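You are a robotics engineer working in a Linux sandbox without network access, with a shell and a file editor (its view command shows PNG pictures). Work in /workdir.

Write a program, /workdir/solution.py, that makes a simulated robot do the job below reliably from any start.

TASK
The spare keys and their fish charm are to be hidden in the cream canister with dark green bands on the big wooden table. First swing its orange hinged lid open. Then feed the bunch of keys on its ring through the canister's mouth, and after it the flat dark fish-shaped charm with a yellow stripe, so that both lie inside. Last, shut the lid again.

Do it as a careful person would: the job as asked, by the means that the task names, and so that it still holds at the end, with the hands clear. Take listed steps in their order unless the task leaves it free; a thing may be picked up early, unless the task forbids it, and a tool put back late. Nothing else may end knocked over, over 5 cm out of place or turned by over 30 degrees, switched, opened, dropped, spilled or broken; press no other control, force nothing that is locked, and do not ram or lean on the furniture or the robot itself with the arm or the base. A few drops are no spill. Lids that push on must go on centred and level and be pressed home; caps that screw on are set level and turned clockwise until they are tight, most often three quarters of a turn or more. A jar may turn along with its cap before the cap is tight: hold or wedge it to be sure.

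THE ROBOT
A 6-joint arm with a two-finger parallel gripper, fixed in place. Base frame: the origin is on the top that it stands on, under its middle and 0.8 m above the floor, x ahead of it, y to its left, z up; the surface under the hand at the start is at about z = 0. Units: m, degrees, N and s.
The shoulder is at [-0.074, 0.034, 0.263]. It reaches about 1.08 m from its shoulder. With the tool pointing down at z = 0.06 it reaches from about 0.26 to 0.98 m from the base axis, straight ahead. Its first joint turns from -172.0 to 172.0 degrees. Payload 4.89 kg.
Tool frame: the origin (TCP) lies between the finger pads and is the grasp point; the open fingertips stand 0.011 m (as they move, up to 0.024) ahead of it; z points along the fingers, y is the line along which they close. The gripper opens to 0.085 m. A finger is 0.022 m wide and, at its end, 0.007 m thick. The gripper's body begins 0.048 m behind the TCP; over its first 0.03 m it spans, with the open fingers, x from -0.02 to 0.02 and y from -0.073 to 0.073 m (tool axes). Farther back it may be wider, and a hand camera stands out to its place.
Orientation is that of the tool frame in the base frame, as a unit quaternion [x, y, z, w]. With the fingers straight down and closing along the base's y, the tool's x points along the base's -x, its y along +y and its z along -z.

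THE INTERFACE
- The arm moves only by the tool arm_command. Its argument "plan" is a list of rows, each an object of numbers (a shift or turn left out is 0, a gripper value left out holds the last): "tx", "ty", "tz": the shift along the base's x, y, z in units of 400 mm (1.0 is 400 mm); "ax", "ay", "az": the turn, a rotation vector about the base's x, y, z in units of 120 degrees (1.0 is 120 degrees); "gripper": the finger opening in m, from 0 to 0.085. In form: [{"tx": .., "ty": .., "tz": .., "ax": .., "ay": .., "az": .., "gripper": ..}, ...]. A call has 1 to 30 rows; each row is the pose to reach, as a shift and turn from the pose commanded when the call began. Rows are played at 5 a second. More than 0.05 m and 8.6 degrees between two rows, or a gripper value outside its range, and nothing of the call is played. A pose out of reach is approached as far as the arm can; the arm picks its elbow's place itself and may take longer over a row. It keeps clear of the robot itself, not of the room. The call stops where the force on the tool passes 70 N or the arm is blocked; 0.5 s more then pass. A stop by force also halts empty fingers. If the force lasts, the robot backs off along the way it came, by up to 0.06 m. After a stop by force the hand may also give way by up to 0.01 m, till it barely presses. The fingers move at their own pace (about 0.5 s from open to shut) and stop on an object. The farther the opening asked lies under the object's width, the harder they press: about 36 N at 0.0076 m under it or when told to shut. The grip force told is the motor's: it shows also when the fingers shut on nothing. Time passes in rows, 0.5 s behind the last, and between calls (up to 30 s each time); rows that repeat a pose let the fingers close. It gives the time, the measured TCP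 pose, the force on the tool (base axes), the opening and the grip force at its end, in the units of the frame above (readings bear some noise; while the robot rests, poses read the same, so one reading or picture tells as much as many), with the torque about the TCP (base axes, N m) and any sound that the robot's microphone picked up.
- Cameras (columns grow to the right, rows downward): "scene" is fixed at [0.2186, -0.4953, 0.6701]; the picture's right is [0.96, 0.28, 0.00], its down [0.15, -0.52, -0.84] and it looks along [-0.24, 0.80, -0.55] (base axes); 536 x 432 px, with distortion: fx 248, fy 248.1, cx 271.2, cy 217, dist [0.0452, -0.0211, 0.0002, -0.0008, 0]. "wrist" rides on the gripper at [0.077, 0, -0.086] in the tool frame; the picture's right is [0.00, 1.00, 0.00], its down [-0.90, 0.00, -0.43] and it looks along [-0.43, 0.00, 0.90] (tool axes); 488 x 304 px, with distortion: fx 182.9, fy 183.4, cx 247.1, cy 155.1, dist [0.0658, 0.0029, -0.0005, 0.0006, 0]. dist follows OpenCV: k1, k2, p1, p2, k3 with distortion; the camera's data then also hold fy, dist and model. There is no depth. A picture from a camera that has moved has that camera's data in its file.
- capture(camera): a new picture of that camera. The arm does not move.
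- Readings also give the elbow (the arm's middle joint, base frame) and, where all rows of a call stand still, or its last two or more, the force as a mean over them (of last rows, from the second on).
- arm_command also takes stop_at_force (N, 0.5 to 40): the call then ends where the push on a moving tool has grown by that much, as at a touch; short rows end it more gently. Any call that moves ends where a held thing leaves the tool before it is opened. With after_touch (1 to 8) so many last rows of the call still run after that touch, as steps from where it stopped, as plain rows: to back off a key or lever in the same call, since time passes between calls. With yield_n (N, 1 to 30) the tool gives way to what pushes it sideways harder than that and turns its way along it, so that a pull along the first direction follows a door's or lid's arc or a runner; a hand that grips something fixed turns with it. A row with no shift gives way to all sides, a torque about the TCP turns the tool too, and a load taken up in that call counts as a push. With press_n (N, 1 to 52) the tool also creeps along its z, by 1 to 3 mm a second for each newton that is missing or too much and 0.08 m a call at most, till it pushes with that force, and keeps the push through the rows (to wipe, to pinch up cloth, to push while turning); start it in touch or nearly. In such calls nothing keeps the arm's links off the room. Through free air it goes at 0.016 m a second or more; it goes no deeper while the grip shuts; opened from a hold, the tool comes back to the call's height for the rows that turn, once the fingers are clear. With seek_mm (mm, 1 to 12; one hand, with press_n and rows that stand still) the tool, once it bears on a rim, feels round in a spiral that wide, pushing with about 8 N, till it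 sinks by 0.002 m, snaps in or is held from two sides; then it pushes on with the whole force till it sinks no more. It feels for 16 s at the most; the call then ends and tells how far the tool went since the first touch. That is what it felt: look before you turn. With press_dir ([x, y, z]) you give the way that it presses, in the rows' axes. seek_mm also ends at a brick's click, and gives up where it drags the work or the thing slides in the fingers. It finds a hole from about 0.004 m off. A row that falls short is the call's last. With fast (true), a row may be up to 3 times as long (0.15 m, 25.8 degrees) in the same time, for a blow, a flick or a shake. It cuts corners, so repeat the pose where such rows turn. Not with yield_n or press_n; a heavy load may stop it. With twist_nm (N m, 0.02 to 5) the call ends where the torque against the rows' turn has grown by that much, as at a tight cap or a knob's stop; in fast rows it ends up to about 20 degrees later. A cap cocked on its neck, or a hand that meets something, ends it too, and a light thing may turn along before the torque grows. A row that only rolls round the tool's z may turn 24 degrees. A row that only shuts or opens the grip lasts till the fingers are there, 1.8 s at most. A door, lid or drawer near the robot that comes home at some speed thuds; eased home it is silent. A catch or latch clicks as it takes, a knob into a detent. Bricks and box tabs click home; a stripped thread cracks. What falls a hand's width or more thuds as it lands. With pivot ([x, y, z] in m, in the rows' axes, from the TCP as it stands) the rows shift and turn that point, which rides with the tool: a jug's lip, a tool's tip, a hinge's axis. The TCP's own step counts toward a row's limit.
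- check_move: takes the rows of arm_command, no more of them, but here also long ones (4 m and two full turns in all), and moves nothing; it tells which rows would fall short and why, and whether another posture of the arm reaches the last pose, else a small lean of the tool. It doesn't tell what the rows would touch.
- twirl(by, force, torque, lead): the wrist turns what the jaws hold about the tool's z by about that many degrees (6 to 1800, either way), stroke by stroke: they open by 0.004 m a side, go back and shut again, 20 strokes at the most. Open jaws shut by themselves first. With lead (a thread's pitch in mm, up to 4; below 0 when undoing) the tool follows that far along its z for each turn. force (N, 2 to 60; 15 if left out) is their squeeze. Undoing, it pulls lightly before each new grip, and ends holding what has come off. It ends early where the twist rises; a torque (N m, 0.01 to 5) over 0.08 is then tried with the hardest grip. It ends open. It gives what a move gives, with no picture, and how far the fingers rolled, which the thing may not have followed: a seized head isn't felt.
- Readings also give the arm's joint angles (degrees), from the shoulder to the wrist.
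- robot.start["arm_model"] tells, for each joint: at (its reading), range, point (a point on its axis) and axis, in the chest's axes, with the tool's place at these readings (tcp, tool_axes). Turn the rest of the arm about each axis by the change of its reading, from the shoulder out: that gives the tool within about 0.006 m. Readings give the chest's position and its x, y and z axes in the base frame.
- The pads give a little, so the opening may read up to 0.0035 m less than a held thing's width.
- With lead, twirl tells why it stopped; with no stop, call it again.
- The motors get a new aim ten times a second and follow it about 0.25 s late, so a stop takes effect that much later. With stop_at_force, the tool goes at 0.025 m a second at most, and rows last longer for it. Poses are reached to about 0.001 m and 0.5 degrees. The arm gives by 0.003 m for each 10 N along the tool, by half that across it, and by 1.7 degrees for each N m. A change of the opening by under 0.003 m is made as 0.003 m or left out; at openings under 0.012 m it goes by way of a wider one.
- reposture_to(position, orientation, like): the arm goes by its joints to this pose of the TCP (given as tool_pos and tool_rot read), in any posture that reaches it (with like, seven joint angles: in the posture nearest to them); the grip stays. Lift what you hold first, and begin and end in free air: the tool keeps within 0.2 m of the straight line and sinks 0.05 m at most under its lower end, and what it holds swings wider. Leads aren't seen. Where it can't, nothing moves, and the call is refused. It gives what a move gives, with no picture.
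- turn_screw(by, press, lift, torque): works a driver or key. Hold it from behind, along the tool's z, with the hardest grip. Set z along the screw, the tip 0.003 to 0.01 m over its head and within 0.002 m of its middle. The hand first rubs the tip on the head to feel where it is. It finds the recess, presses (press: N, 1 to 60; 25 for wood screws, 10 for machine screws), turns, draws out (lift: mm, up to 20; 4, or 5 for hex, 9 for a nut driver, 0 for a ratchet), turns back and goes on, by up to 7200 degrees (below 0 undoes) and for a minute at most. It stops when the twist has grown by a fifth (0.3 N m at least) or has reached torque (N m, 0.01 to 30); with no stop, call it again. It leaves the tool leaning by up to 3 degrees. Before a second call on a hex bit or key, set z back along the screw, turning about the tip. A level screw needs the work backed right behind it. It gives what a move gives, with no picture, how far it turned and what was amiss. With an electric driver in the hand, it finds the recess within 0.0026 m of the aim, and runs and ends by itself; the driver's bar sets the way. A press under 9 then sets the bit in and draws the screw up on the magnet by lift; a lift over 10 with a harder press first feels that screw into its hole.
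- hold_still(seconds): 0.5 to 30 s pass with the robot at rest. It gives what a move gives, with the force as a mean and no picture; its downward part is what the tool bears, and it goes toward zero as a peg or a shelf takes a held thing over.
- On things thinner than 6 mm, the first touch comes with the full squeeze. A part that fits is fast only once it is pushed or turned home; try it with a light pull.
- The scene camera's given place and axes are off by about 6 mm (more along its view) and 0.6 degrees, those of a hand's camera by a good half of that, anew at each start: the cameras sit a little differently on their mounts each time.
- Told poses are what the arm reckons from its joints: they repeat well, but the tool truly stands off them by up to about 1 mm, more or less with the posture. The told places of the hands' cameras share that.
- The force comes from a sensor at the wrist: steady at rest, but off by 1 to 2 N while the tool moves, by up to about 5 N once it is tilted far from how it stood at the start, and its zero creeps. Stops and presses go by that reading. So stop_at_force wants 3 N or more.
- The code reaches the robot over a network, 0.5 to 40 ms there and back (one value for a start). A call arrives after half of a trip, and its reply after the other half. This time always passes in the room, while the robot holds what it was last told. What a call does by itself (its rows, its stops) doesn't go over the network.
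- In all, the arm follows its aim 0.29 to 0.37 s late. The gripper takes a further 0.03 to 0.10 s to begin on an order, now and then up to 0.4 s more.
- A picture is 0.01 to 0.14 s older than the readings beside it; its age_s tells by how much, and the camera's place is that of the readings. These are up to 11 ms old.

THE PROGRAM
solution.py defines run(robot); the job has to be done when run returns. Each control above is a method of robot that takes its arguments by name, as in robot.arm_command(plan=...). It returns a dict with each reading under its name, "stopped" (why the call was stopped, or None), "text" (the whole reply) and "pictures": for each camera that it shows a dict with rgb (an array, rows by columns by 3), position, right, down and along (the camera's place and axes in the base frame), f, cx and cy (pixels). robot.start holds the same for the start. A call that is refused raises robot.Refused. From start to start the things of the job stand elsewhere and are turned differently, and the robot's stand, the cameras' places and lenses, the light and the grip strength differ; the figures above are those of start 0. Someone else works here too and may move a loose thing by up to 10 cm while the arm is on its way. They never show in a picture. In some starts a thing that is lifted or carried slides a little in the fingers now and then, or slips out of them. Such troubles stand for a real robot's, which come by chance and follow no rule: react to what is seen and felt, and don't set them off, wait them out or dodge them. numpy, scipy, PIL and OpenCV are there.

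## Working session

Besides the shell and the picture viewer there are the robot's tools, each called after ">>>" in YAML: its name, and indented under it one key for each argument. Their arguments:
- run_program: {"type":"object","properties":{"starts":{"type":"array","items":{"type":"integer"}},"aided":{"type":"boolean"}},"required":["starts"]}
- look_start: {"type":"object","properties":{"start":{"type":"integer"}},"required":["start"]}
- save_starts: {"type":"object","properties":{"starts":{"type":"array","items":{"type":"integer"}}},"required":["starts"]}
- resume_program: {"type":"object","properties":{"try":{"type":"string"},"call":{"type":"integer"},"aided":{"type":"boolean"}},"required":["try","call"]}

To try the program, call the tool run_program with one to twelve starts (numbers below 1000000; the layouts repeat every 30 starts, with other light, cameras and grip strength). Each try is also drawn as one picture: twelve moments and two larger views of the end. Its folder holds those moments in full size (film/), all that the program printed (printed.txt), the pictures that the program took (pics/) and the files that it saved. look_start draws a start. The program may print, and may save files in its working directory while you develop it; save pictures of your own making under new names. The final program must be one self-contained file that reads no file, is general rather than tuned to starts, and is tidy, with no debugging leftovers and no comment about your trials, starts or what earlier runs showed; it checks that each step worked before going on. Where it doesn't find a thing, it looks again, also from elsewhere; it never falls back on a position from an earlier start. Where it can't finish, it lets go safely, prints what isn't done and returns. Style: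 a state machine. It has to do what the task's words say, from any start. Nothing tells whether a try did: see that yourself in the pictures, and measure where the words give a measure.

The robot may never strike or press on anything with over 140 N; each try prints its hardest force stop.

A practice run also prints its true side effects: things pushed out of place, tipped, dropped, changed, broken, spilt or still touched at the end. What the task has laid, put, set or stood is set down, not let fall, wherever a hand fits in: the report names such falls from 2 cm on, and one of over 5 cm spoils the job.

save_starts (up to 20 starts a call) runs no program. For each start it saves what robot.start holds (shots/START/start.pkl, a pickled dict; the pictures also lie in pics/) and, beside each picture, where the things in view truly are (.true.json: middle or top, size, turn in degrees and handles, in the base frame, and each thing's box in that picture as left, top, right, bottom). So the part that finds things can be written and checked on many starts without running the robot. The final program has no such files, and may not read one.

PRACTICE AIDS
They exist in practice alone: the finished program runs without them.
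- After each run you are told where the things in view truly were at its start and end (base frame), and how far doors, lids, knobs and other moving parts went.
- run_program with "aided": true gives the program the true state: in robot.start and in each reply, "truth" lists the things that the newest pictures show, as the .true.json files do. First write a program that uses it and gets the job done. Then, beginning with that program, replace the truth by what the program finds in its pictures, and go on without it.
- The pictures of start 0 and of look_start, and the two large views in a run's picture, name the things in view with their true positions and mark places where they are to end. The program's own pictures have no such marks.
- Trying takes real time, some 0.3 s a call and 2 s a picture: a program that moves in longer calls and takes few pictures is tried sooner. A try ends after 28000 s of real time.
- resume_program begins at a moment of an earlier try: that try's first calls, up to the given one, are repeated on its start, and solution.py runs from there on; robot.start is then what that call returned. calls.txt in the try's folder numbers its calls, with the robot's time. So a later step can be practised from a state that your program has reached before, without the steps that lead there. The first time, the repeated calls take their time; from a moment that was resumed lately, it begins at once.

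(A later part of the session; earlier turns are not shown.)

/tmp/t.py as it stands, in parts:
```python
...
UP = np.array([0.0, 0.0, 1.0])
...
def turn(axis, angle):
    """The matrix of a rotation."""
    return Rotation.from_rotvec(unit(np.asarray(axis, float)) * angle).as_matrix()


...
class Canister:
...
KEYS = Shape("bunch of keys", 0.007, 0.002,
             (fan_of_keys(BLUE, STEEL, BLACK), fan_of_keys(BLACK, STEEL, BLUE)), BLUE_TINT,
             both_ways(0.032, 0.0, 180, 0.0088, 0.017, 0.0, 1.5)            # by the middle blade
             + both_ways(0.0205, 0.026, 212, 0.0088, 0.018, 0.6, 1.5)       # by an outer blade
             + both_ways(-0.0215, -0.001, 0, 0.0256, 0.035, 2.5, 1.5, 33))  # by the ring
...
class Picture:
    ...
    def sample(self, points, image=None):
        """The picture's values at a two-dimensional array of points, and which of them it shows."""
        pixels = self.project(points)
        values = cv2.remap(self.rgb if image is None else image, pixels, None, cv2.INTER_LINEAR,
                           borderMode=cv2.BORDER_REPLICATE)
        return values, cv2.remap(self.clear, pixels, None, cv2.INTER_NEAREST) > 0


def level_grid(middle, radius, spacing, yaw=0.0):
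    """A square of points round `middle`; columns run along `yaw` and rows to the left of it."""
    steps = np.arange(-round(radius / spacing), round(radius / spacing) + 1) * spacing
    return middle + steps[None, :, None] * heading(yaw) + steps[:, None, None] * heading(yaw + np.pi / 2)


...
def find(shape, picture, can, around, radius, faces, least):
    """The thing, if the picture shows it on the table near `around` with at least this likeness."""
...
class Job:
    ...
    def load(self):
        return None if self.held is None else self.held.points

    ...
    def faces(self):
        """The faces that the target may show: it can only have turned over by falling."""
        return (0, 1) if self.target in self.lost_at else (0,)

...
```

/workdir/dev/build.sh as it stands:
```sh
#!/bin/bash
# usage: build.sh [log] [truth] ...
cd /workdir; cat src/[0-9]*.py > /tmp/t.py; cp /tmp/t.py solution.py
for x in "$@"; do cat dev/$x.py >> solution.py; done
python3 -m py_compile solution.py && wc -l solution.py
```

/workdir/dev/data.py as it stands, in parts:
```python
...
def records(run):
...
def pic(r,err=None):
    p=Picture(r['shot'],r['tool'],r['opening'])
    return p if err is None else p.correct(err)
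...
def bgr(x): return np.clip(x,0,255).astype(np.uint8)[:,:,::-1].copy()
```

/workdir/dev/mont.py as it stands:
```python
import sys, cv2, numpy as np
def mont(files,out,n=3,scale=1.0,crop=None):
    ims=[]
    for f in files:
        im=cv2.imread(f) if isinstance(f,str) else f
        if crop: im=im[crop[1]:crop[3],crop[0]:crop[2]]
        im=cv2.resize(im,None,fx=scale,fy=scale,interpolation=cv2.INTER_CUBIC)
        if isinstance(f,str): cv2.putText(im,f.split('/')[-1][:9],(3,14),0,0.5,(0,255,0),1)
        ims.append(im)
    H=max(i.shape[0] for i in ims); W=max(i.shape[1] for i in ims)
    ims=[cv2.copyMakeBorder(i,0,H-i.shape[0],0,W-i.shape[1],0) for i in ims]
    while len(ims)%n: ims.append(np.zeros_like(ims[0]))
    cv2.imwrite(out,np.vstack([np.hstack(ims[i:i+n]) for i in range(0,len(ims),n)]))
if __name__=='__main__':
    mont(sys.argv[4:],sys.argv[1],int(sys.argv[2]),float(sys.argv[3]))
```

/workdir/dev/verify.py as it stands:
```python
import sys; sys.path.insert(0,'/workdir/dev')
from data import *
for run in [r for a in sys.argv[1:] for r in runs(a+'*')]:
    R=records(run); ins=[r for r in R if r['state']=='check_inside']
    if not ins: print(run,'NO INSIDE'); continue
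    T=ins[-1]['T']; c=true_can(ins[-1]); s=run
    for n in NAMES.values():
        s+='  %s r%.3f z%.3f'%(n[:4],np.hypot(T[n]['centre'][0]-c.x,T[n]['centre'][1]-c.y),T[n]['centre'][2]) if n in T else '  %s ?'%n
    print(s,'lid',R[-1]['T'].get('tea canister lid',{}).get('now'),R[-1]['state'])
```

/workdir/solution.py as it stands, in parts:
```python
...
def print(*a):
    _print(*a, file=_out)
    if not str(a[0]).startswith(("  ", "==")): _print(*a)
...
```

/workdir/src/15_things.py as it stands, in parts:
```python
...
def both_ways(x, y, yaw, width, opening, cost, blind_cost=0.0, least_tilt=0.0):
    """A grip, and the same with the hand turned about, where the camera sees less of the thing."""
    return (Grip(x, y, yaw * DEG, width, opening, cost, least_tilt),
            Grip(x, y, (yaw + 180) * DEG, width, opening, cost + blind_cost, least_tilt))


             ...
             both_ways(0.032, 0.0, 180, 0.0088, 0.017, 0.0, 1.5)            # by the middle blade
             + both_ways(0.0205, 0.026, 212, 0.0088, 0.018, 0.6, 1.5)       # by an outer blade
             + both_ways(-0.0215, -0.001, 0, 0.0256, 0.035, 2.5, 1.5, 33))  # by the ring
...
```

```bash
cd /workdir; python3 dev/verify.py 031; sed -n '/slipped/,/^== feed/p' runs/031_start93/log.txt | cut -c1-230 | head -60
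```

```text
031_start116  bunc r0.002 z0.007  fish r0.009 z0.013 lid -0.0 check_canister
031_start56  bunc r0.004 z0.007  fish r0.006 z0.015 lid -0.0 check_canister
031_start90  bunc r0.004 z0.007  fish r0.002 z0.014 lid -0.0 check_canister
031_start91  bunc r0.005 z0.007  fish r0.006 z0.013 lid -0.0 check_canister
031_start92  bunc r0.004 z0.007  fish r0.002 z0.014 lid -0.0 check_canister
031_start93  bunc r0.004 z0.007  fish r0.005 z0.014 lid -0.0 check_canister
031_start94  bunc r0.018 z0.034  fish r0.020 z0.008 lid -0.0 check_canister
031_start95  bunc r0.005 z0.007  fish r0.005 z0.014 lid -0.0 check_canister
031_start96  bunc r0.003 z0.007  fish r0.002 z0.014 lid -0.0 check_canister
031_start97  bunc r0.006 z0.007  fish r0.003 z0.013 lid -0.0 check_canister
031_start98  bunc r0.006 z0.013  fish r0.006 z0.007 lid -0.0 check_canister
031_start99  bunc r0.006 z0.007  fish r0.001 z0.014 lid -0.0 check_canister
PICK: the bunch of keys slipped out of the fingers
== find_thing bunch of keys can 0.5785 0.5670 yaw -103.6 lid 106.1 cpu 11.5
    71 t158.8 rows 5  p [0.1775 0.3807 0.2393] err [ 0.2 -0.1  0.7] F [0.6, -0.3, 0.9] op 0.0  
    72 t159.8 rows 2 {'stop_at_force': 7.0} p [0.1775 0.3808 0.2389] err [0.2 0.  0.3] F [0.9, -0.3, 0.8] op 0.0  
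   pic 73 eye [0.1551 0.3037 0.321 ] keys [0.188, 0.383, 0.003] 38.0/0 gnet [0.432, 0.422, 0.003] -133.0/0 ster [0.579, 0.566, 0.065] -14.0/0  lid [0.596, 0.635, 0.182] 107.0/None
      follow_canister None
      mark_shift [ 2.4  0.4 -0. ]
      find bunch of keys 0.1879 0.3834 yaw 40.0 face 0
== pick bunch of keys can 0.5785 0.5670 yaw -103.6 lid 106.1 cpu 13.6
    74 t162.8 rows 1 {'stop_at_force': 7.0} p [0.1775 0.3808 0.2389] err [0.2 0.  0.3] F [0.9, 0.0, 0.9] op 0.0  
    75 t164.9 rows 7  p [0.202  0.4354 0.1513] err [ 0.1 -0.1 -0.1] F [1.4, -0.2, 0.3] op 0.0  
   pic 76 eye [0.1876 0.3845 0.2539] keys [0.188, 0.383, 0.003] 38.0/0 gnet [0.432, 0.422, 0.003] -133.0/0 ster [0.579, 0.566, 0.065] -14.0/0  lid [0.596, 0.635, 0.182] 107.0/None
      follow_canister None
      mark_shift [ 1.7 -0.1  0. ]
      find bunch of keys 0.1888 0.3840 yaw 39.0 face 0
    77 t167.2 rows 5  p [0.1886 0.4171 0.0745] err [ 0.2 -0.   0.3] F [0.5, 0.2, 0.8] op 0.0179  
   pic 78 eye [0.1636 0.346  0.1611] keys [0.188, 0.383, 0.003] 38.0/0 gnet [0.432, 0.422, 0.003] -133.0/0 ster [0.579, 0.566, 0.065] -14.0/0  lid [0.596, 0.635, 0.182] 107.0/None
      follow_canister None
      mark_shift [1.4 0.4 0. ]
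      find bunch of keys 0.1882 0.3834 yaw 39.0 face 0
      grasp 0.0205 0.026 212 tilt 0 cost 0.61
    79 t168.5 rows 1  p [0.188  0.4162 0.0591] err [ 0.2 -0.3 -0. ] F [0.9, -0.2, 1.0] op 0.0179  
    80 t170.5 rows 7 {'stop_at_force': 4.0} p [0.1883 0.4163 0.033 ] err [ 0.5 -0.2 -0.1] F [0.8, -0.1, 1.9] op 0.0179  
    81 t172.3 rows 14 {'stop_at_force': 4.0} p [0.1888 0.4167 0.0302] err [ 1.   0.2 11.1] F [1.0, -0.3, 0.8] op 0.0179 stopped in row 6: the force on the tool changed by 
    82 t173.1 rows 1  p [0.1875 0.417  0.0326] err [-1.3  0.3  0.4] F [1.1, -0.4, 0.6] op 0.0179  
    83 t174.4 rows 3  p [0.1874 0.4163 0.0824] err [-1.4 -0.4  0.2] F [1.1, -0.1, 0.2] op 0.0179  
PICK: the fingers did not come down on the table
== pick bunch of keys can 0.5785 0.5670 yaw -103.6 lid 106.1 cpu 15.0
    84 t178.0 rows 13  p [0.2339 0.4101 0.152 ] err [-1.  -0.3  0.6] F [0.9, 1.0, 0.1] op 0.0179  
   pic 85 eye [0.1868 0.3844 0.2543] keys [0.188, 0.383, 0.003] 38.0/0 gnet [0.432, 0.422, 0.003] -133.0/0 ster [0.579, 0.566, 0.065] -14.0/0  lid [0.596, 0.635, 0.182] 107.0/None
      follow_canister None
      mark_shift [1.2 0.  0. ]
      find bunch of keys 0.1888 0.3840 yaw 40.0 face 0
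    86 t180.0 rows 5  p [0.2123 0.4042 0.0752] err [-1.  -0.4  1. ] F [0.9, 0.3, 0.9] op 0.0179  
   pic 87 eye [0.153  0.3562 0.1616] keys [0.188, 0.383, 0.003] 38.0/0 gnet [0.432, 0.422, 0.003] -133.0/0 ster [0.579, 0.566, 0.065] -14.0/0  lid [0.596, 0.635, 0.182] 107.0/None
      follow_canister None
      mark_shift [1.  0.2 0. ]
      find bunch of keys 0.1882 0.3840 yaw 39.0 face 0
      grasp 0.032 0.0 180 tilt 0 cost 0.01
    88 t181.4 rows 1  p [0.2122 0.4042 0.059 ] err [-0.9  0.  -0.1] F [0.5, 0.8, 0.6] op 0.0179  
    89 t183.5 rows 7 {'stop_at_force': 4.0} p [0.2123 0.4042 0.0339] err [-0.8  0.   0.8] F [0.8, 0.3, 0.7] op 0.0179  
    90 t186.7 rows 15 {'stop_at_force': 4.0} p [0.2126 0.4043 0.0241] err [-0.5  0.1  5. ] F [0.2, 0.8, 1.7] op 0.0179 stopped in row 13: the force on the tool changed b 
    91 t187.5 rows 1  p [0.2125 0.4043 0.0252] err [-0.6  0.1  0.4] F [-0.1, 0.6, 0.9] op 0.0179  
    92 t188.8 rows 2  p [0.2125 0.4043 0.0252] err [-0.6  0.1  0.4] F [0.1, 0.4, 1.2] op 0.009  
    93 t190.7 rows 6  p [0.2121 0.4038 0.0753] err [-0.4 -0.5  0.1] F [1.2, 0.6, -0.4] op 0.009  
== feed bunch of keys can 0.5785 0.5670 yaw -103.6 lid 106.1 cpu 16.2
```

```bash
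cd /workdir; cat > dev/exp_keys.py <<'E'
import sys; sys.path.insert(0,'/workdir/dev')
from data import *
ims=[]
for run,n in (('031_start93',78),('031_start93',76),('029_start80',None),('030_start19',None)):
    R=[r for r in records(run) if r['state']=='pick' and r['target']=='bunch of keys']
    r=[x for x in R if x['n']==n][0] if n else R[1]
    p=pic(r,r['mount']); k=r['T']['bunch of keys']; can=Canister(*r['can'])
    th=find(KEYS,p,can,np.array(k['centre']),0.05,(0,),0.6)
    g=level_grid(np.array([th.x,th.y,0.004]),0.05,0.0002,th.yaw); im=bgr(p.sample(g)[0])
    for _,c in KEYS.faces[0]: cv2.polylines(im,[np.int32(c*5+250)],True,(0,255,0),1)
    for gr in KEYS.grips[:4:2]:
        for sg in (1,-1):
            q=np.array([(-11,gr.opening*500),(11,gr.opening*500),(11,gr.opening*500+7),(-11,gr.opening*500+7)])*[1,sg]
            q=q@turn(UP,gr.yaw)[:2,:2].T+(gr.x*1000,gr.y*1000); cv2.polylines(im,[np.int32(q*5+250)],True,(0,0,255) if gr.y else (255,0,0),1)
    ims.append(im)
cv2.imwrite('/workdir/pics/keys_grips.png',np.vstack([np.hstack(ims[:2]),np.hstack(ims[2:])]))
E
python3 dev/exp_keys.py
```

```text
(no output)
```

View /workdir/pics/keys_grips.png

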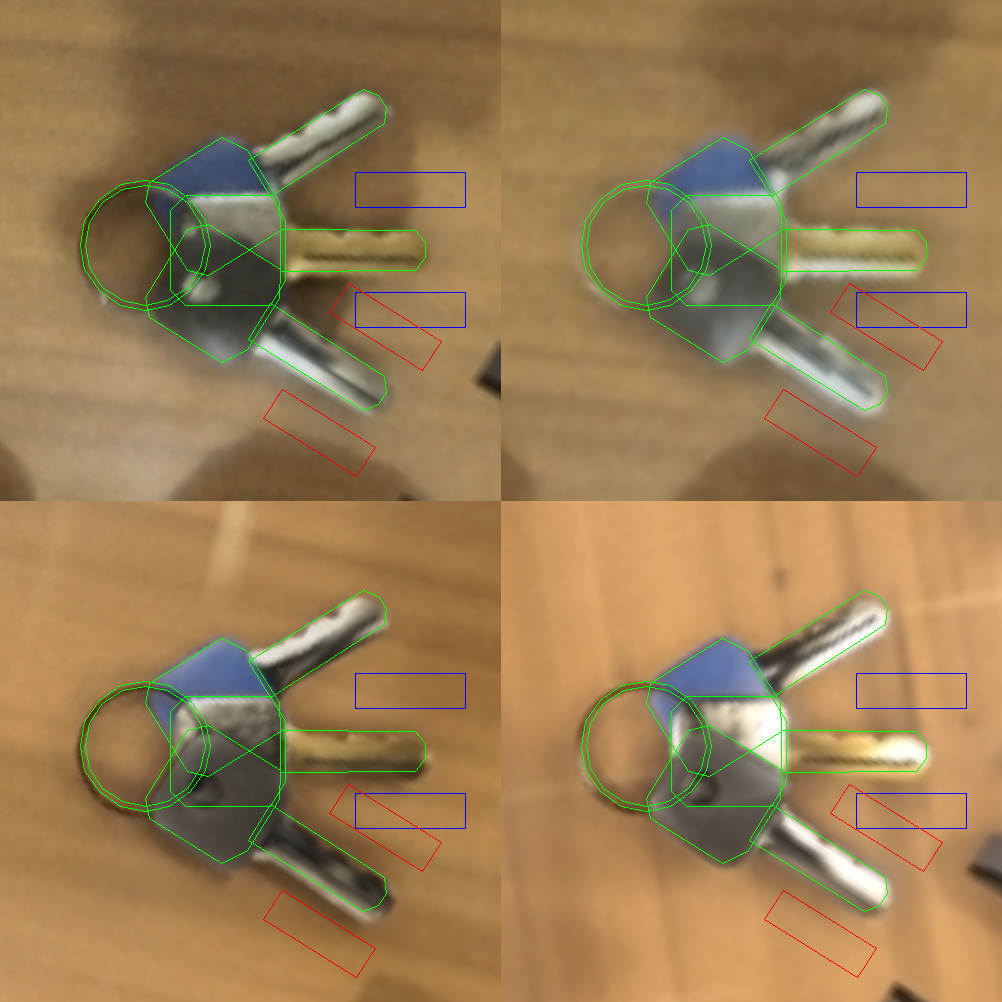

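```bash
cd /workdir; python3 - <<'E'
p='src/15_things.py'; s=open(p).read()
old="both_ways(0.0205, 0.026, 212, 0.0088, 0.018, 0.6, 1.5)       # by an outer blade"
new="both_ways(0.0235, 0.0278, 212, 0.0088, 0.017, 0.6, 1.5)      # by an outer blade"
assert old in s; s=s.replace(old,new); open(p,'w').write(s)
E
dev/build.sh; grep -n "truth\|pickle\|open(" solution.py; awk 'length>120' solution.py; cat > dev/inside.py <<'E'
# montage of the pictures taken through the mouth (unaided runs)
import sys,glob,json,cv2,numpy as np
for a in sys.argv[1:]:
    for run in sorted(glob.glob(f'/workdir/runs/{a}*')): print(run,len(glob.glob(run+'/pics/*wrist.png')))
E
```

```text
1598 solution.py
1385:    def push_lid_open(self):
```

>>> run_program:
  starts: [200,201,202,203,204,205,206,207,208,209,210,211]

```text
start 200: the program ran to its end; ended at 198 s after 84 calls; force stops 0; side effects: none; picture: runs/032_start200/film.png
truly, at the start (base frame, m): tea canister lid middle [0.659, 0.098, 0.134], turned to -0.0 degrees (shut 0.0, open 110.0); bunch of keys middle [0.345, 0.046, 0.003], turned 166.0 degrees; tea canister middle [0.659, 0.097, 0.065], turned -169.0 degrees; fish magnet middle [0.843, 0.0, 0.003], turned 180.0 degrees; cork middle [0.48, 0.08, 0.015], turned 180.0 degrees
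truly, at the end (base frame, m): tea canister lid middle [0.66, 0.099, 0.134], turned to -0.0 degrees (shut 0.0, open 110.0); tea canister middle [0.66, 0.098, 0.065], turned -169.0 degrees; cork middle [0.48, 0.08, 0.015], turned 180.0 degrees; shelled walnut middle [0.68, 0.22, 0.006], turned 180.0 degrees; walnut middle [0.543, 0.2, 0.016], turned 123.0 degrees; shelled walnut middle [0.716, 0.22, 0.006], turned 180.0 degrees; shelled walnut middle [0.68, 0.256, 0.006], turned -180.0 degrees; walnut middle [0.5, 0.2, 0.016], turned 173.0 degrees; shelled walnut middle [0.716, 0.256, 0.006], turned 180.0 degrees; walnut middle [0.543, 0.245, 0.016], turned -10.0 degrees; walnut middle [0.5, 0.245, 0.015], turned 13.0 degrees; steel catch bowl middle [0.87, 0.26, 0.023], turned 104.0 degrees; brass pestle middle [0.665, 0.38, 0.075], turned -180.0 degrees; pomegranate middle [0.33, 0.229, 0.034], turned -111.0 degrees; ripe tomato middle [1.003, 0.2, 0.023], turned 164.0 degrees
truly, parts that move: tea canister lid turns from 0 (shut) to 110 (open) degrees: -0 at the start, -0 to 106.9 on the way, -0 at the end

start 201: the program ran to its end; ended at 208 s after 90 calls; force stops 0; side effects: none; picture: runs/032_start201/film.png
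truly, at the start (base frame, m): tea canister lid middle [0.079, 0.716, 0.134], turned to -0.0 degrees (shut 0.0, open 110.0); bunch of keys middle [0.049, 0.444, 0.003], turned -91.0 degrees; tea canister middle [0.08, 0.716, 0.065], turned -107.0 degrees; fish magnet middle [0.0, 0.843, 0.003], turned -90.0 degrees; pomegranate middle [-0.229, 0.33, 0.034], turned -21.0 degrees; pomegranate middle [-0.319, 0.331, 0.034], turned 126.0 degrees; walnut middle [-0.2, 0.5, 0.016], turned -97.0 degrees; walnut middle [-0.245, 0.501, 0.015], turned 103.0 degrees
truly, at the end (base frame, m): tea canister lid middle [0.079, 0.717, 0.134], turned to -0.0 degrees (shut 0.0, open 110.0); cork middle [-0.08, 0.48, 0.015], turned -90.0 degrees
truly, parts that move: tea canister lid turns from 0 (shut) to 110 (open) degrees: -0 at the start, -0 to 105.1 on the way, -0 at the end
CHECK_CANISTER: the canister does not show clearly

start 202: the program ran to its end; ended at 264 s after 124 calls; force stops 0; side effects: none; picture: runs/032_start202/film.png
truly, at the start (base frame, m): tea canister lid middle [0.471, 0.565, 0.134], turned to -0.0 degrees (shut 0.0, open 110.0); bunch of keys middle [0.676, 0.472, 0.003], turned -151.0 degrees; tea canister middle [0.472, 0.566, 0.065], turned -43.0 degrees; fish magnet middle [0.667, 0.596, 0.003], turned -135.0 degrees; cork middle [0.353, 0.396, 0.015], turned -135.0 degrees; pomegranate middle [0.142, 0.395, 0.034], turned -66.0 degrees; walnut middle [0.282, 0.495, 0.016], turned -142.0 degrees; walnut middle [0.313, 0.526, 0.016], turned 168.0 degrees
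truly, at the end (base frame, m): tea canister lid middle [0.567, 0.554, 0.134], turned to -0.0 degrees (shut 0.0, open 110.0); tea canister middle [0.568, 0.555, 0.065], turned -43.0 degrees; shelled walnut middle [0.421, 0.662, 0.006], turned -135.0 degrees; shelled walnut middle [0.396, 0.636, 0.006], turned -135.0 degrees; steel catch bowl middle [0.502, 0.799, 0.023], turned 149.0 degrees; shelled walnut middle [0.396, 0.687, 0.006], turned -135.0 degrees; shelled walnut middle [0.37, 0.662, 0.006], turned -135.0 degrees; ripe tomato middle [0.638, 0.851, 0.023], turned -151.0 degrees; shelled walnut middle [0.37, 0.713, 0.006], turned -135.0 degrees; shelled walnut middle [0.345, 0.687, 0.006], turned -135.0 degrees; walnut middle [0.313, 0.526, 0.016], turned 168.0 degrees; ripe tomato middle [0.59, 0.9, 0.024], turned -176.0 degrees; ripe tomato middle [0.685, 0.897, 0.024], turned -125.0 degrees; cork middle [0.353, 0.396, 0.015], turned -135.0 degrees; walnut middle [0.282, 0.558, 0.016], turned 35.0 degrees; walnut middle [0.282, 0.495, 0.016], turned -142.0 degrees
truly, parts that move: tea canister lid turns from 0 (shut) to 110 (open) degrees: -0 at the start, -0 to 106.1 on the way, -0 at the end
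LIFT_LID: the fingers missed the tab
CHECK_CANISTER: the canister has to be looked at in its new place
FEED: the bunch of keys caught on the rim

start 203: the program ran to its end; ended at 202 s after 96 calls; force stops 0; side effects: none; picture: runs/032_start203/film.png
truly, at the start (base frame, m): tea canister lid middle [0.616, 0.018, 0.134], turned to -0.0 degrees (shut 0.0, open 110.0); bunch of keys middle [0.384, -0.138, 0.003], turned 74.0 degrees; tea canister middle [0.616, 0.019, 0.065], turned -2.0 degrees; fish magnet middle [0.793, -0.05, 0.003], turned 180.0 degrees
truly, at the end (base frame, m): tea canister lid middle [0.616, 0.018, 0.134], turned to -0.0 degrees (shut 0.0, open 110.0); tea canister middle [0.616, 0.019, 0.065], turned -3.0 degrees; shelled walnut middle [0.666, 0.17, 0.006], turned 180.0 degrees; walnut middle [0.493, 0.15, 0.016], turned 123.0 degrees; shelled walnut middle [0.666, 0.206, 0.006], turned 180.0 degrees; walnut middle [0.493, 0.195, 0.016], turned -10.0 degrees; walnut middle [0.45, 0.15, 0.016], turned 173.0 degrees; cork middle [0.43, 0.03, 0.015], turned 180.0 degrees; walnut middle [0.45, 0.195, 0.015], turned 13.0 degrees; brass pestle middle [0.615, 0.33, 0.075], turned -180.0 degrees; steel catch bowl middle [0.82, 0.21, 0.023], turned 104.0 degrees; brass mortar middle [0.51, 0.39, 0.031], turned -180.0 degrees; pomegranate middle [0.28, 0.179, 0.034], turned -111.0 degrees; ripe tomato middle [0.953, 0.15, 0.023], turned 164.0 degrees; ripe tomato middle [0.953, 0.219, 0.024], turned 139.0 degrees; pomegranate middle [0.281, 0.269, 0.034], turned 36.0 degrees
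truly, parts that move: tea canister lid turns from 0 (shut) to 110 (open) degrees: -0 at the start, -0 to 106.8 on the way, -0 at the end
PICK: the fingers missed the bunch of keys

start 204: the program ran to its end; ended at 239 s after 107 calls; force stops 0; side effects: none; picture: runs/032_start204/film.png
truly, at the start (base frame, m): tea canister lid middle [-0.013, 0.773, 0.134], turned to -0.0 degrees (shut 0.0, open 110.0); bunch of keys middle [0.104, 0.493, 0.003], turned -46.0 degrees; tea canister middle [-0.013, 0.774, 0.065], turned -5.0 degrees; fish magnet middle [0.05, 0.893, 0.003], turned -90.0 degrees; cork middle [-0.03, 0.53, 0.015], turned -90.0 degrees; walnut middle [-0.15, 0.593, 0.016], turned -147.0 degrees; walnut middle [-0.15, 0.55, 0.016], turned -97.0 degrees; walnut middle [-0.195, 0.594, 0.016], turned 80.0 degrees; walnut middle [-0.195, 0.551, 0.015], turned 103.0 degrees; shelled walnut middle [-0.17, 0.73, 0.006], turned -90.0 degrees; shelled walnut middle [-0.17, 0.766, 0.006], turned -90.0 degrees; shelled walnut middle [-0.206, 0.73, 0.006], turned -90.0 degrees; pomegranate middle [-0.179, 0.38, 0.034], turned -21.0 degrees; shelled walnut middle [-0.206, 0.766, 0.006], turned -90.0 degrees
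truly, at the end (base frame, m): tea canister lid middle [-0.012, 0.773, 0.134], turned to -0.0 degrees (shut 0.0, open 110.0); tea canister middle [-0.012, 0.775, 0.065], turned -4.0 degrees; shelled walnut middle [-0.17, 0.766, 0.006], turned -90.0 degrees; shelled walnut middle [-0.17, 0.73, 0.006], turned -90.0 degrees; shelled walnut middle [-0.206, 0.766, 0.006], turned -90.0 degrees; steel catch bowl middle [-0.21, 0.92, 0.023], turned -166.0 degrees; shelled walnut middle [-0.206, 0.73, 0.006], turned -90.0 degrees; shelled walnut middle [-0.242, 0.766, 0.006], turned -90.0 degrees; ripe tomato middle [-0.15, 1.053, 0.023], turned -106.0 degrees; shelled walnut middle [-0.242, 0.73, 0.006], turned -90.0 degrees; walnut middle [-0.15, 0.593, 0.016], turned -147.0 degrees; cork middle [-0.03, 0.53, 0.015], turned -90.0 degrees; walnut middle [-0.195, 0.594, 0.016], turned 80.0 degrees; ripe tomato middle [-0.218, 1.053, 0.024], turned -131.0 degrees; brass pestle middle [-0.33, 0.715, 0.075], turned -90.0 degrees; walnut middle [-0.15, 0.55, 0.016], turned -97.0 degrees
truly, parts that move: tea canister lid turns from 0 (shut) to 110 (open) degrees: -0 at the start, -0 to 107.2 on the way, -0 at the end

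start 205: the program ran to its end; ended at 197 s after 85 calls; force stops 0; side effects: none; picture: runs/032_start205/film.png
truly, at the start (base frame, m): tea canister lid middle [0.426, 0.516, 0.134], turned to -0.0 degrees (shut 0.0, open 110.0); bunch of keys middle [0.23, 0.342, 0.003], turned 107.0 degrees; tea canister middle [0.426, 0.515, 0.065], turned 144.0 degrees; fish magnet middle [0.632, 0.632, 0.003], turned -135.0 degrees
truly, at the end (base frame, m): tea canister lid middle [0.427, 0.515, 0.134], turned to -0.0 degrees (shut 0.0, open 110.0); tea canister middle [0.426, 0.514, 0.065], turned 144.0 degrees; cork middle [0.318, 0.431, 0.015], turned -135.0 degrees; walnut middle [0.277, 0.561, 0.016], turned 168.0 degrees; walnut middle [0.247, 0.53, 0.016], turned -142.0 degrees; walnut middle [0.246, 0.593, 0.016], turned 35.0 degrees; walnut middle [0.216, 0.563, 0.015], turned 58.0 degrees; shelled walnut middle [0.36, 0.672, 0.006], turned -135.0 degrees; shelled walnut middle [0.386, 0.697, 0.006], turned -135.0 degrees; shelled walnut middle [0.335, 0.697, 0.006], turned -135.0 degrees; shelled walnut middle [0.36, 0.722, 0.006], turned -135.0 degrees; shelled walnut middle [0.309, 0.722, 0.006], turned -135.0 degrees; pomegranate middle [0.106, 0.43, 0.034], turned -66.0 degrees; shelled walnut middle [0.335, 0.748, 0.006], turned -135.0 degrees; brass pestle middle [0.237, 0.774, 0.075], turned -135.0 degrees; pomegranate middle [0.044, 0.495, 0.034], turned 81.0 degrees
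truly, parts that move: tea canister lid turns from 0 (shut) to 110 (open) degrees: -0 at the start, -0 to 105 on the way, -0 at the end

start 206: the program ran to its end; ended at 945 s after 248 calls; force stops 0; side effects: house keys on the floor; picture: runs/032_start206/film.png
truly, at the start (base frame, m): tea canister lid middle [0.036, 0.712, 0.134], turned to -0.0 degrees (shut 0.0, open 110.0); bunch of keys middle [0.045, 0.444, 0.003], turned -54.0 degrees; fish magnet middle [0.0, 0.843, 0.003], turned -90.0 degrees
truly, at the end (base frame, m): tea canister lid middle [0.037, 0.558, 0.183], turned to 104.0 degrees (shut 0.0, open 110.0); tea canister middle [0.049, 0.626, 0.065], turned 169.0 degrees; fish magnet middle [0.0, 0.843, 0.003], turned -90.0 degrees; cork middle [-0.08, 0.48, 0.015], turned -90.0 degrees; pomegranate middle [-0.229, 0.33, 0.034], turned -21.0 degrees; pomegranate middle [-0.229, 0.243, 0.035], turned 50.0 degrees; dried lime middle [-0.18, 0.14, 0.015], turned 121.0 degrees; walnut middle [-0.2, 0.5, 0.016], turned -97.0 degrees; dried lime middle [-0.225, 0.141, 0.015], turned 113.0 degrees; walnut middle [-0.2, 0.543, 0.016], turned -147.0 degrees; walnut middle [-0.245, 0.501, 0.015], turned 103.0 degrees; pomegranate middle [-0.319, 0.331, 0.034], turned 126.0 degrees; pomegranate middle [-0.317, 0.243, 0.034], turned 47.0 degrees; dried lime middle [-0.27, 0.14, 0.015], turned -28.0 degrees; walnut middle [-0.245, 0.544, 0.016], turned 80.0 degrees
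truly, parts that move: tea canister lid turns from 0 (shut) to 110 (open) degrees: -0 at the start, -0 to 104 on the way, 104 at the end
LIFT_LID: the canister is not where it was
FEED: the bunch of keys slipped out of the fingers
FIND_THING: the bunch of keys cannot be found
FIND_THING: the bunch of keys cannot be found
FIND_THING: the bunch of keys cannot be found
FIND_THING: the bunch of keys cannot be found
FIND_THING: the bunch of keys cannot be found
FIND_THING: the bunch of keys cannot be found
FIND_THING: the bunch of keys cannot be found
FIND_THING: the bunch of keys cannot be found
FIND_THING: the bunch of keys cannot be found
FIND_THING: the bunch of keys cannot be found
FIND_THING: the bunch of keys cannot be found
FIND_THING: the bunch of keys cannot be found
FIND_THING: the bunch of keys cannot be found
FIND_THING: the bunch of keys cannot be found
FIND_THING: the bunch of keys cannot be found
FIND_THING: the bunch of keys cannot be found
Gave up at FIND_THING. Not done: the bunch of keys into the canister, the fish into the canister, the lid shut over them.

start 207: the program ran to its end; ended at 241 s after 105 calls; force stops 0; side effects: none; picture: runs/032_start207/film.png
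truly, at the start (base frame, m): tea canister lid middle [0.113, 0.873, 0.134], turned to -0.0 degrees (shut 0.0, open 110.0); bunch of keys middle [0.052, 0.734, 0.003], turned 117.0 degrees; tea canister middle [0.114, 0.873, 0.065], turned -116.0 degrees; fish magnet middle [0.05, 0.993, 0.003], turned -90.0 degrees
truly, at the end (base frame, m): tea canister lid middle [0.113, 0.872, 0.134], turned to -0.0 degrees (shut 0.0, open 110.0); tea canister middle [0.114, 0.872, 0.065], turned -116.0 degrees; cork middle [-0.03, 0.63, 0.015], turned -90.0 degrees; walnut middle [-0.15, 0.693, 0.016], turned -147.0 degrees; walnut middle [-0.15, 0.65, 0.016], turned -97.0 degrees; walnut middle [-0.195, 0.694, 0.016], turned 80.0 degrees
truly, parts that move: tea canister lid turns from 0 (shut) to 110 (open) degrees: -0 at the start, -0 to 106.3 on the way, -0 at the end

start 208: the program ran to its end; ended at 391 s after 178 calls; force stops 0; side effects: cork tipped; cork was pushed out of place; picture: runs/032_start208/film.png
truly, at the start (base frame, m): tea canister lid middle [0.489, 0.48, 0.134], turned to -0.0 degrees (shut 0.0, open 110.0); bunch of keys middle [0.322, 0.319, 0.003], turned -21.0 degrees; tea canister middle [0.49, 0.479, 0.065], turned -140.0 degrees; fish magnet middle [0.561, 0.561, 0.003], turned -135.0 degrees
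truly, at the end (base frame, m): tea canister lid middle [0.489, 0.48, 0.134], turned to -0.0 degrees (shut 0.0, open 110.0); tea canister middle [0.49, 0.479, 0.065], turned -141.0 degrees; walnut middle [0.207, 0.49, 0.016], turned 168.0 degrees; walnut middle [0.176, 0.459, 0.016], turned -142.0 degrees; cork middle [0.289, 0.174, 0.012], turned -21.0 degrees; steel catch bowl middle [0.396, 0.764, 0.023], turned 149.0 degrees; walnut middle [0.176, 0.522, 0.016], turned 35.0 degrees; walnut middle [0.145, 0.492, 0.015], turned 58.0 degrees; ripe tomato middle [0.532, 0.816, 0.023], turned -151.0 degrees
truly, parts that move: tea canister lid turns from 0 (shut) to 110 (open) degrees: -0 at the start, -0 to 106.1 on the way, -0 at the end
FEED: the bunch of keys slipped out of the fingers
FEED: the bunch of keys slipped out of the fingers
PICK: the bunch of keys slipped out of the fingers
PICK: the fingers missed the bunch of keys

start 209: the program ran to its end; ended at 187 s after 86 calls; force stops 0; side effects: none; picture: runs/032_start209/film.png
truly, at the start (base frame, m): tea canister lid middle [0.41, 0.338, 0.134], turned to -0.0 degrees (shut 0.0, open 110.0); bunch of keys middle [0.178, 0.366, 0.003], turned 48.0 degrees; tea canister middle [0.411, 0.339, 0.065], turned -70.0 degrees; fish magnet middle [0.596, 0.596, 0.003], turned -135.0 degrees
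truly, at the end (base frame, m): tea canister lid middle [0.41, 0.339, 0.134], turned to -0.0 degrees (shut 0.0, open 110.0); tea canister middle [0.411, 0.339, 0.065], turned -71.0 degrees; cork middle [0.283, 0.396, 0.015], turned -135.0 degrees; walnut middle [0.242, 0.526, 0.016], turned 168.0 degrees; walnut middle [0.212, 0.495, 0.016], turned -142.0 degrees; shelled walnut middle [0.325, 0.636, 0.006], turned -135.0 degrees; walnut middle [0.211, 0.558, 0.016], turned 35.0 degrees; walnut middle [0.18, 0.527, 0.015], turned 58.0 degrees; shelled walnut middle [0.35, 0.662, 0.006], turned -135.0 degrees; shelled walnut middle [0.299, 0.662, 0.006], turned -135.0 degrees; shelled walnut middle [0.325, 0.687, 0.006], turned -135.0 degrees; pomegranate middle [0.071, 0.395, 0.034], turned -66.0 degrees; shelled walnut middle [0.274, 0.687, 0.006], turned -135.0 degrees
truly, parts that move: tea canister lid turns from 0 (shut) to 110 (open) degrees: -0 at the start, -0 to 107.6 on the way, -0 at the end

start 210: the program ran to its end; ended at 206 s after 89 calls; force stops 0; side effects: none; picture: runs/032_start210/film.png
truly, at the start (base frame, m): tea canister lid middle [0.426, 0.492, 0.134], turned to -0.0 degrees (shut 0.0, open 110.0); bunch of keys middle [0.409, 0.317, 0.003], turned 67.0 degrees; tea canister middle [0.426, 0.491, 0.065], turned 156.0 degrees; fish magnet middle [0.667, 0.596, 0.003], turned -135.0 degrees; cork middle [0.353, 0.396, 0.015], turned -135.0 degrees; walnut middle [0.282, 0.495, 0.016], turned -142.0 degrees; walnut middle [0.313, 0.526, 0.016], turned 168.0 degrees; walnut middle [0.251, 0.527, 0.015], turned 58.0 degrees; walnut middle [0.282, 0.558, 0.016], turned 35.0 degrees; pomegranate middle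 [0.142, 0.395, 0.034], turned -66.0 degrees
truly, at the end (base frame, m): tea canister lid middle [0.427, 0.49, 0.134], turned to -0.0 degrees (shut 0.0, open 110.0); tea canister middle [0.427, 0.489, 0.065], turned 156.0 degrees; cork middle [0.353, 0.396, 0.015], turned -135.0 degrees; walnut middle [0.313, 0.526, 0.016], turned 168.0 degrees; walnut middle [0.282, 0.495, 0.016], turned -142.0 degrees; walnut middle [0.282, 0.558, 0.016], turned 35.0 degrees; walnut middle [0.251, 0.527, 0.015], turned 58.0 degrees; shelled walnut middle [0.396, 0.636, 0.006], turned -135.0 degrees; shelled walnut middle [0.421, 0.662, 0.006], turned -135.0 degrees; shelled walnut middle [0.37, 0.662, 0.006], turned -135.0 degrees; pomegranate middle [0.142, 0.395, 0.034], turned -66.0 degrees; shelled walnut middle [0.396, 0.687, 0.006], turned -135.0 degrees; shelled walnut middle [0.345, 0.687, 0.006], turned -135.0 degrees; shelled walnut middle [0.37, 0.713, 0.006], turned -135.0 degrees; brass pestle middle [0.272, 0.739, 0.075], turned -135.0 degrees; pomegranate middle [0.079, 0.459, 0.034], turned 81.0 degrees
truly, parts that move: tea canister lid turns from 0 (shut) to 110 (open) degrees: -0 at the start, -0 to 106.3 on the way, -0 at the end

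start 211: the program ran to its end; ended at 191 s after 87 calls; force stops 0; side effects: none; picture: runs/032_start211/film.png
truly, at the start (base frame, m): tea canister lid middle [0.468, -0.526, 0.134], turned to -0.0 degrees (shut 0.0, open 110.0); bunch of keys middle [0.267, -0.448, 0.003], turned -4.0 degrees; tea canister middle [0.469, -0.525, 0.065], turned -57.0 degrees; fish magnet middle [0.596, -0.667, 0.003], turned 135.0 degrees
truly, at the end (base frame, m): tea canister lid middle [0.568, -0.536, 0.134], turned to -0.0 degrees (shut 0.0, open 110.0); tea canister middle [0.569, -0.536, 0.065], turned -57.0 degrees; shelled walnut middle [0.636, -0.396, 0.006], turned 135.0 degrees; shelled walnut middle [0.662, -0.37, 0.006], turned 135.0 degrees; steel catch bowl middle [0.799, -0.502, 0.023], turned 59.0 degrees; walnut middle [0.525, -0.313, 0.016], turned 78.0 degrees; walnut middle [0.557, -0.282, 0.016], turned -55.0 degrees; walnut middle [0.495, -0.282, 0.016], turned 128.0 degrees; cork middle [0.396, -0.354, 0.015], turned 135.0 degrees; walnut middle [0.527, -0.251, 0.015], turned -32.0 degrees; ripe tomato middle [0.851, -0.639, 0.023], turned 119.0 degrees; ripe tomato middle [0.899, -0.59, 0.024], turned 94.0 degrees; ripe tomato middle [0.897, -0.685, 0.024], turned 145.0 degrees; brass mortar middle [0.707, -0.156, 0.031], turned 135.0 degrees; ripe tomato middle [0.945, -0.638, 0.024], turned -141.0 degrees
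truly, parts that move: tea canister lid turns from 0 (shut) to 110 (open) degrees: -0 at the start, -0 to 106.3 on the way, -0 at the end
FIND_CANISTER: there is no free way to the next place
LIFT_LID: the canister is not where it was
```

View /workdir/runs/032_start206/film.png

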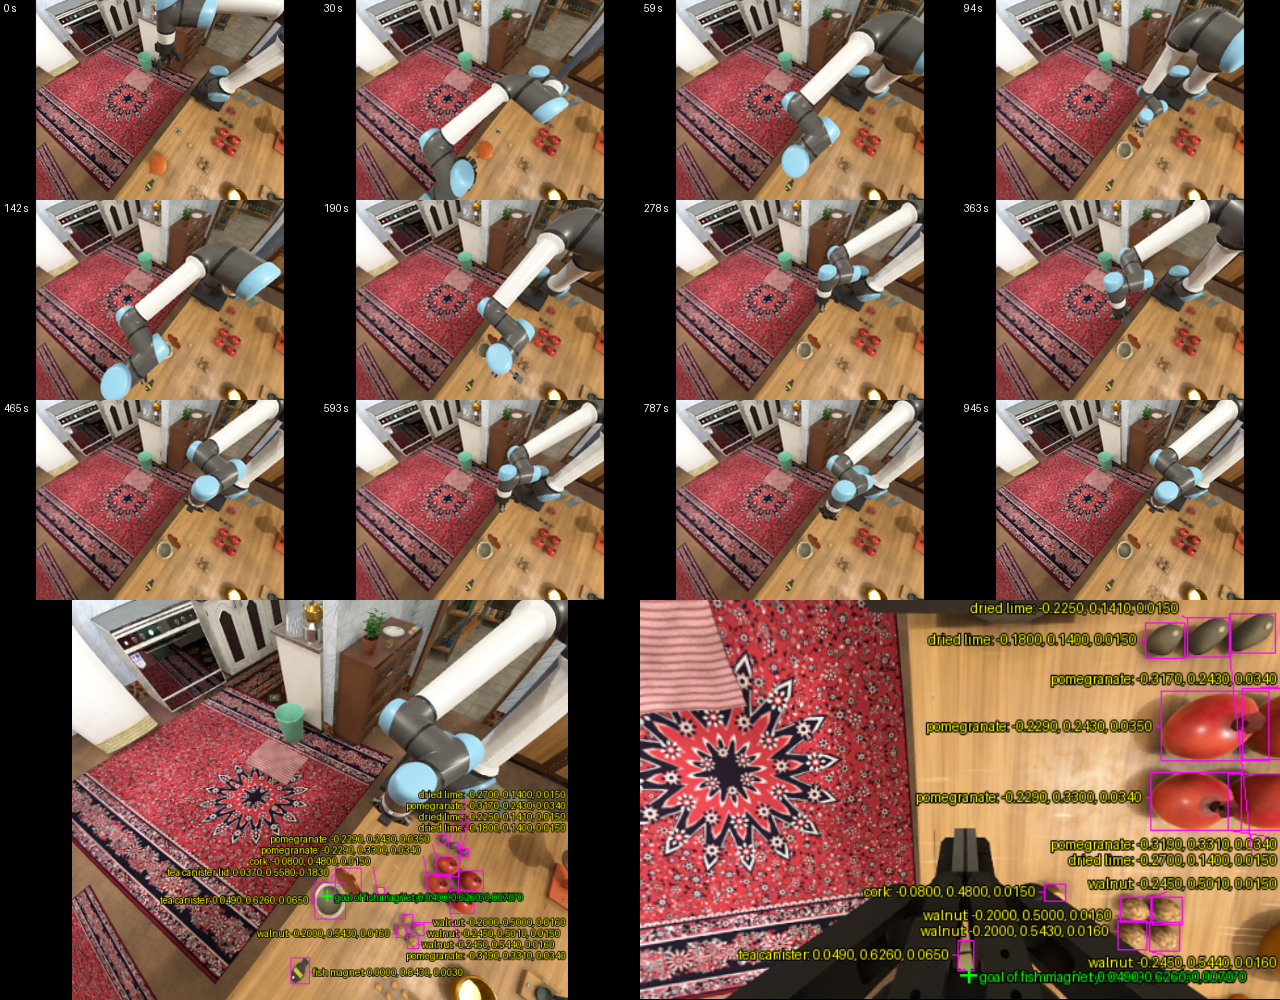

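View /workdir/runs/032_start208/film.png

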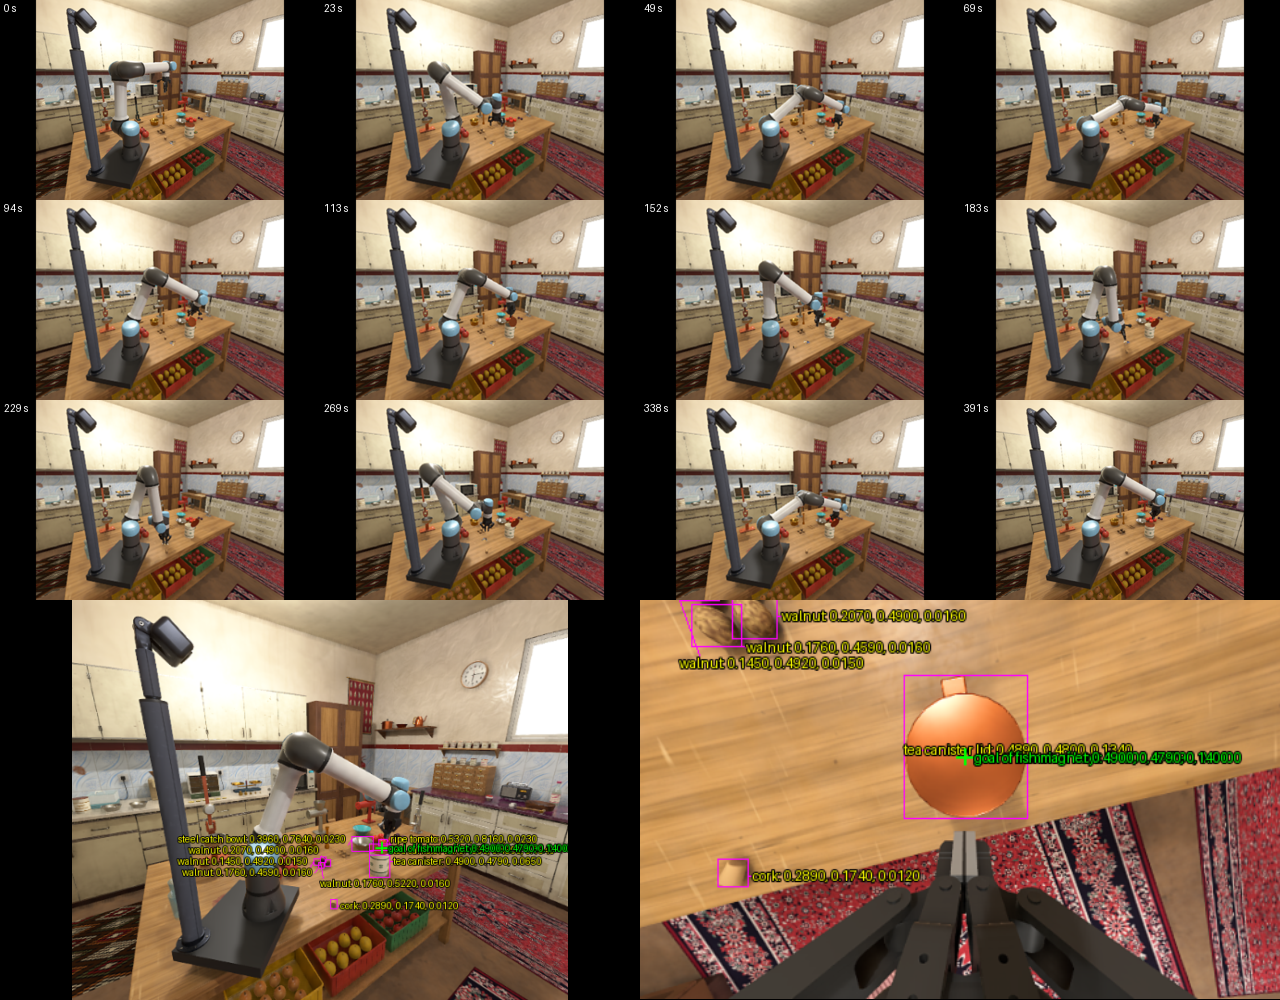

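```bash
cd /workdir; ls runs/032_start206 runs/032_start206/pics | head -70 | tr '\n' ' '; echo; sed -n 30,60p runs/032_start206/calls.txt | tr '\n' ';'; echo; ls runs/032_start208/pics | grep png | tr '\n' ' '; cat runs/032_start208/pics/$(ls runs/032_start208/pics | grep json | sed -n 8p)
```

```text
runs/032_start206: calls.txt film film.png pics printed.txt solution.py  runs/032_start206/pics: 000_scene.json 000_scene.png 000_wrist.json 000_wrist.png 002_wrist.json 002_wrist.png 005_wrist.json 005_wrist.png 009_wrist.json 009_wrist.png 012_wrist.json 012_wrist.png 014_wrist.json 014_wrist.png 017_wrist.json 017_wrist.png 031_wrist.json 031_wrist.png 033_wrist.json 033_wrist.png 040_wrist.json 040_wrist.png 043_wrist.json 043_wrist.png 045_wrist.json 045_wrist.png 062_wrist.json 062_wrist.png 065_wrist.json 065_wrist.png 067_wrist.json 067_wrist.png 071_wrist.json 071_wrist.png 075_wrist.json 075_wrist.png 080_wrist.json 080_wrist.png 084_wrist.json 084_wrist.png 088_wrist.json 088_wrist.png 095_wrist.json 095_wrist.png 099_wrist.json 099_wrist.png 102_wrist.json 102_wrist.png 107_wrist.json 107_wrist.png 109_wrist.json 109_wrist.png 113_wrist.json 113_wrist.png 115_wrist.json 115_wrist.png 119_wrist.json 119_wrist.png 122_wrist.json 122_wrist.png 127_wrist.json 
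30 67.8 s capture;31 81.8 s arm_command;32 81.8 s capture;33 85.3 s arm_command;34 85.3 s capture;35 86.5 s arm_command;36 88.6 s arm_command;37 91.5 s arm_command;38 92.3 s arm_command;39 93.6 s arm_command;40 95.5 s arm_command;41 98.5 s arm_command;42 99.3 s arm_command;43 100.4 s arm_command;44 102.8 s arm_command;45 104.3 s arm_command;46 105.5 s arm_command;47 105.5 s capture;48 118.4 s arm_command;49 118.4 s capture;50 123.5 s arm_command;51 123.5 s capture;52 141.5 s arm_command;53 143.6 s arm_command;54 143.6 s capture;55 149.3 s arm_command;56 153.7 s arm_command;57 153.7 s capture;58 157.9 s arm_command;59 158.9 s arm_command;60 160.2 s arm_command;
000_scene.png 000_wrist.png 002_wrist.png 005_wrist.png 009_wrist.png 012_wrist.png 016_wrist.png 020_wrist.png 025_wrist.png 046_wrist.png 060_wrist.png 062_wrist.png 069_wrist.png 072_wrist.png 075_wrist.png 089_wrist.png 093_wrist.png 098_wrist.png 100_wrist.png 114_wrist.png 119_wrist.png 123_wrist.png 125_wrist.png 136_wrist.png 138_wrist.png 140_wrist.png 151_wrist.png 156_wrist.png 166_wrist.png 171_wrist.png 175_wrist.png 180_wrist.png 183_wrist.png 193_wrist.png 196_wrist.png 202_wrist.png 205_wrist.png 207_wrist.png 214_wrist.png {"position": [0.5612, 0.5601, 0.2237], "right": [0.4974, 0.8675, -0.0019], "down": [0.8507, -0.4874, 0.197], "along": [0.17, -0.0996, -0.9804], "f": 182.9, "cx": 247.1, "cy": 155.1, "fy": 183.4, "dist": [0.0658, 0.0029, -0.0005, 0.0006, 0], "model": "radial", "age_s": 0.048}
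```

```bash
cd /workdir; cat dev/mont.py; cat > dev/showpics.py <<'E'
import sys,json,cv2,numpy as np
run=sys.argv[1]; ims=[]
for n in sys.argv[2:]:
    im=cv2.imread(f'/workdir/runs/{run}/pics/{int(n):03d}_wrist.png'); j=json.load(open(f'/workdir/runs/{run}/pics/{int(n):03d}_wrist.json'))
    cv2.putText(im,f"{n} {j['position']}",(4,14),0,0.45,(0,255,255),1); ims.append(im)
while len(ims)%3: ims.append(ims[0]*0)
cv2.imwrite('/workdir/pics/show.png',np.vstack([np.hstack(ims[i:i+3]) for i in range(0,len(ims),3)]))
E
python3 dev/showpics.py 032_start208 72 75 93 98 100 119 123 125 136 138 140 151 156 166 171; cp pics/show.png pics/show208.png; python3 dev/showpics.py 032_start206 40 43 45 62 65 67;  cp pics/show.png pics/show206.png
```

```text
import sys, cv2, numpy as np
def mont(files,out,n=3,scale=1.0,crop=None):
    ims=[]
    for f in files:
        im=cv2.imread(f) if isinstance(f,str) else f
        if crop: im=im[crop[1]:crop[3],crop[0]:crop[2]]
        im=cv2.resize(im,None,fx=scale,fy=scale,interpolation=cv2.INTER_CUBIC)
        if isinstance(f,str): cv2.putText(im,f.split('/')[-1][:9],(3,14),0,0.5,(0,255,0),1)
        ims.append(im)
    H=max(i.shape[0] for i in ims); W=max(i.shape[1] for i in ims)
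    ims=[cv2.copyMakeBorder(i,0,H-i.shape[0],0,W-i.shape[1],0) for i in ims]
    while len(ims)%n: ims.append(np.zeros_like(ims[0]))
    cv2.imwrite(out,np.vstack([np.hstack(ims[i:i+n]) for i in range(0,len(ims),n)]))
if __name__=='__main__':
    mont(sys.argv[4:],sys.argv[1],int(sys.argv[2]),float(sys.argv[3]))
```

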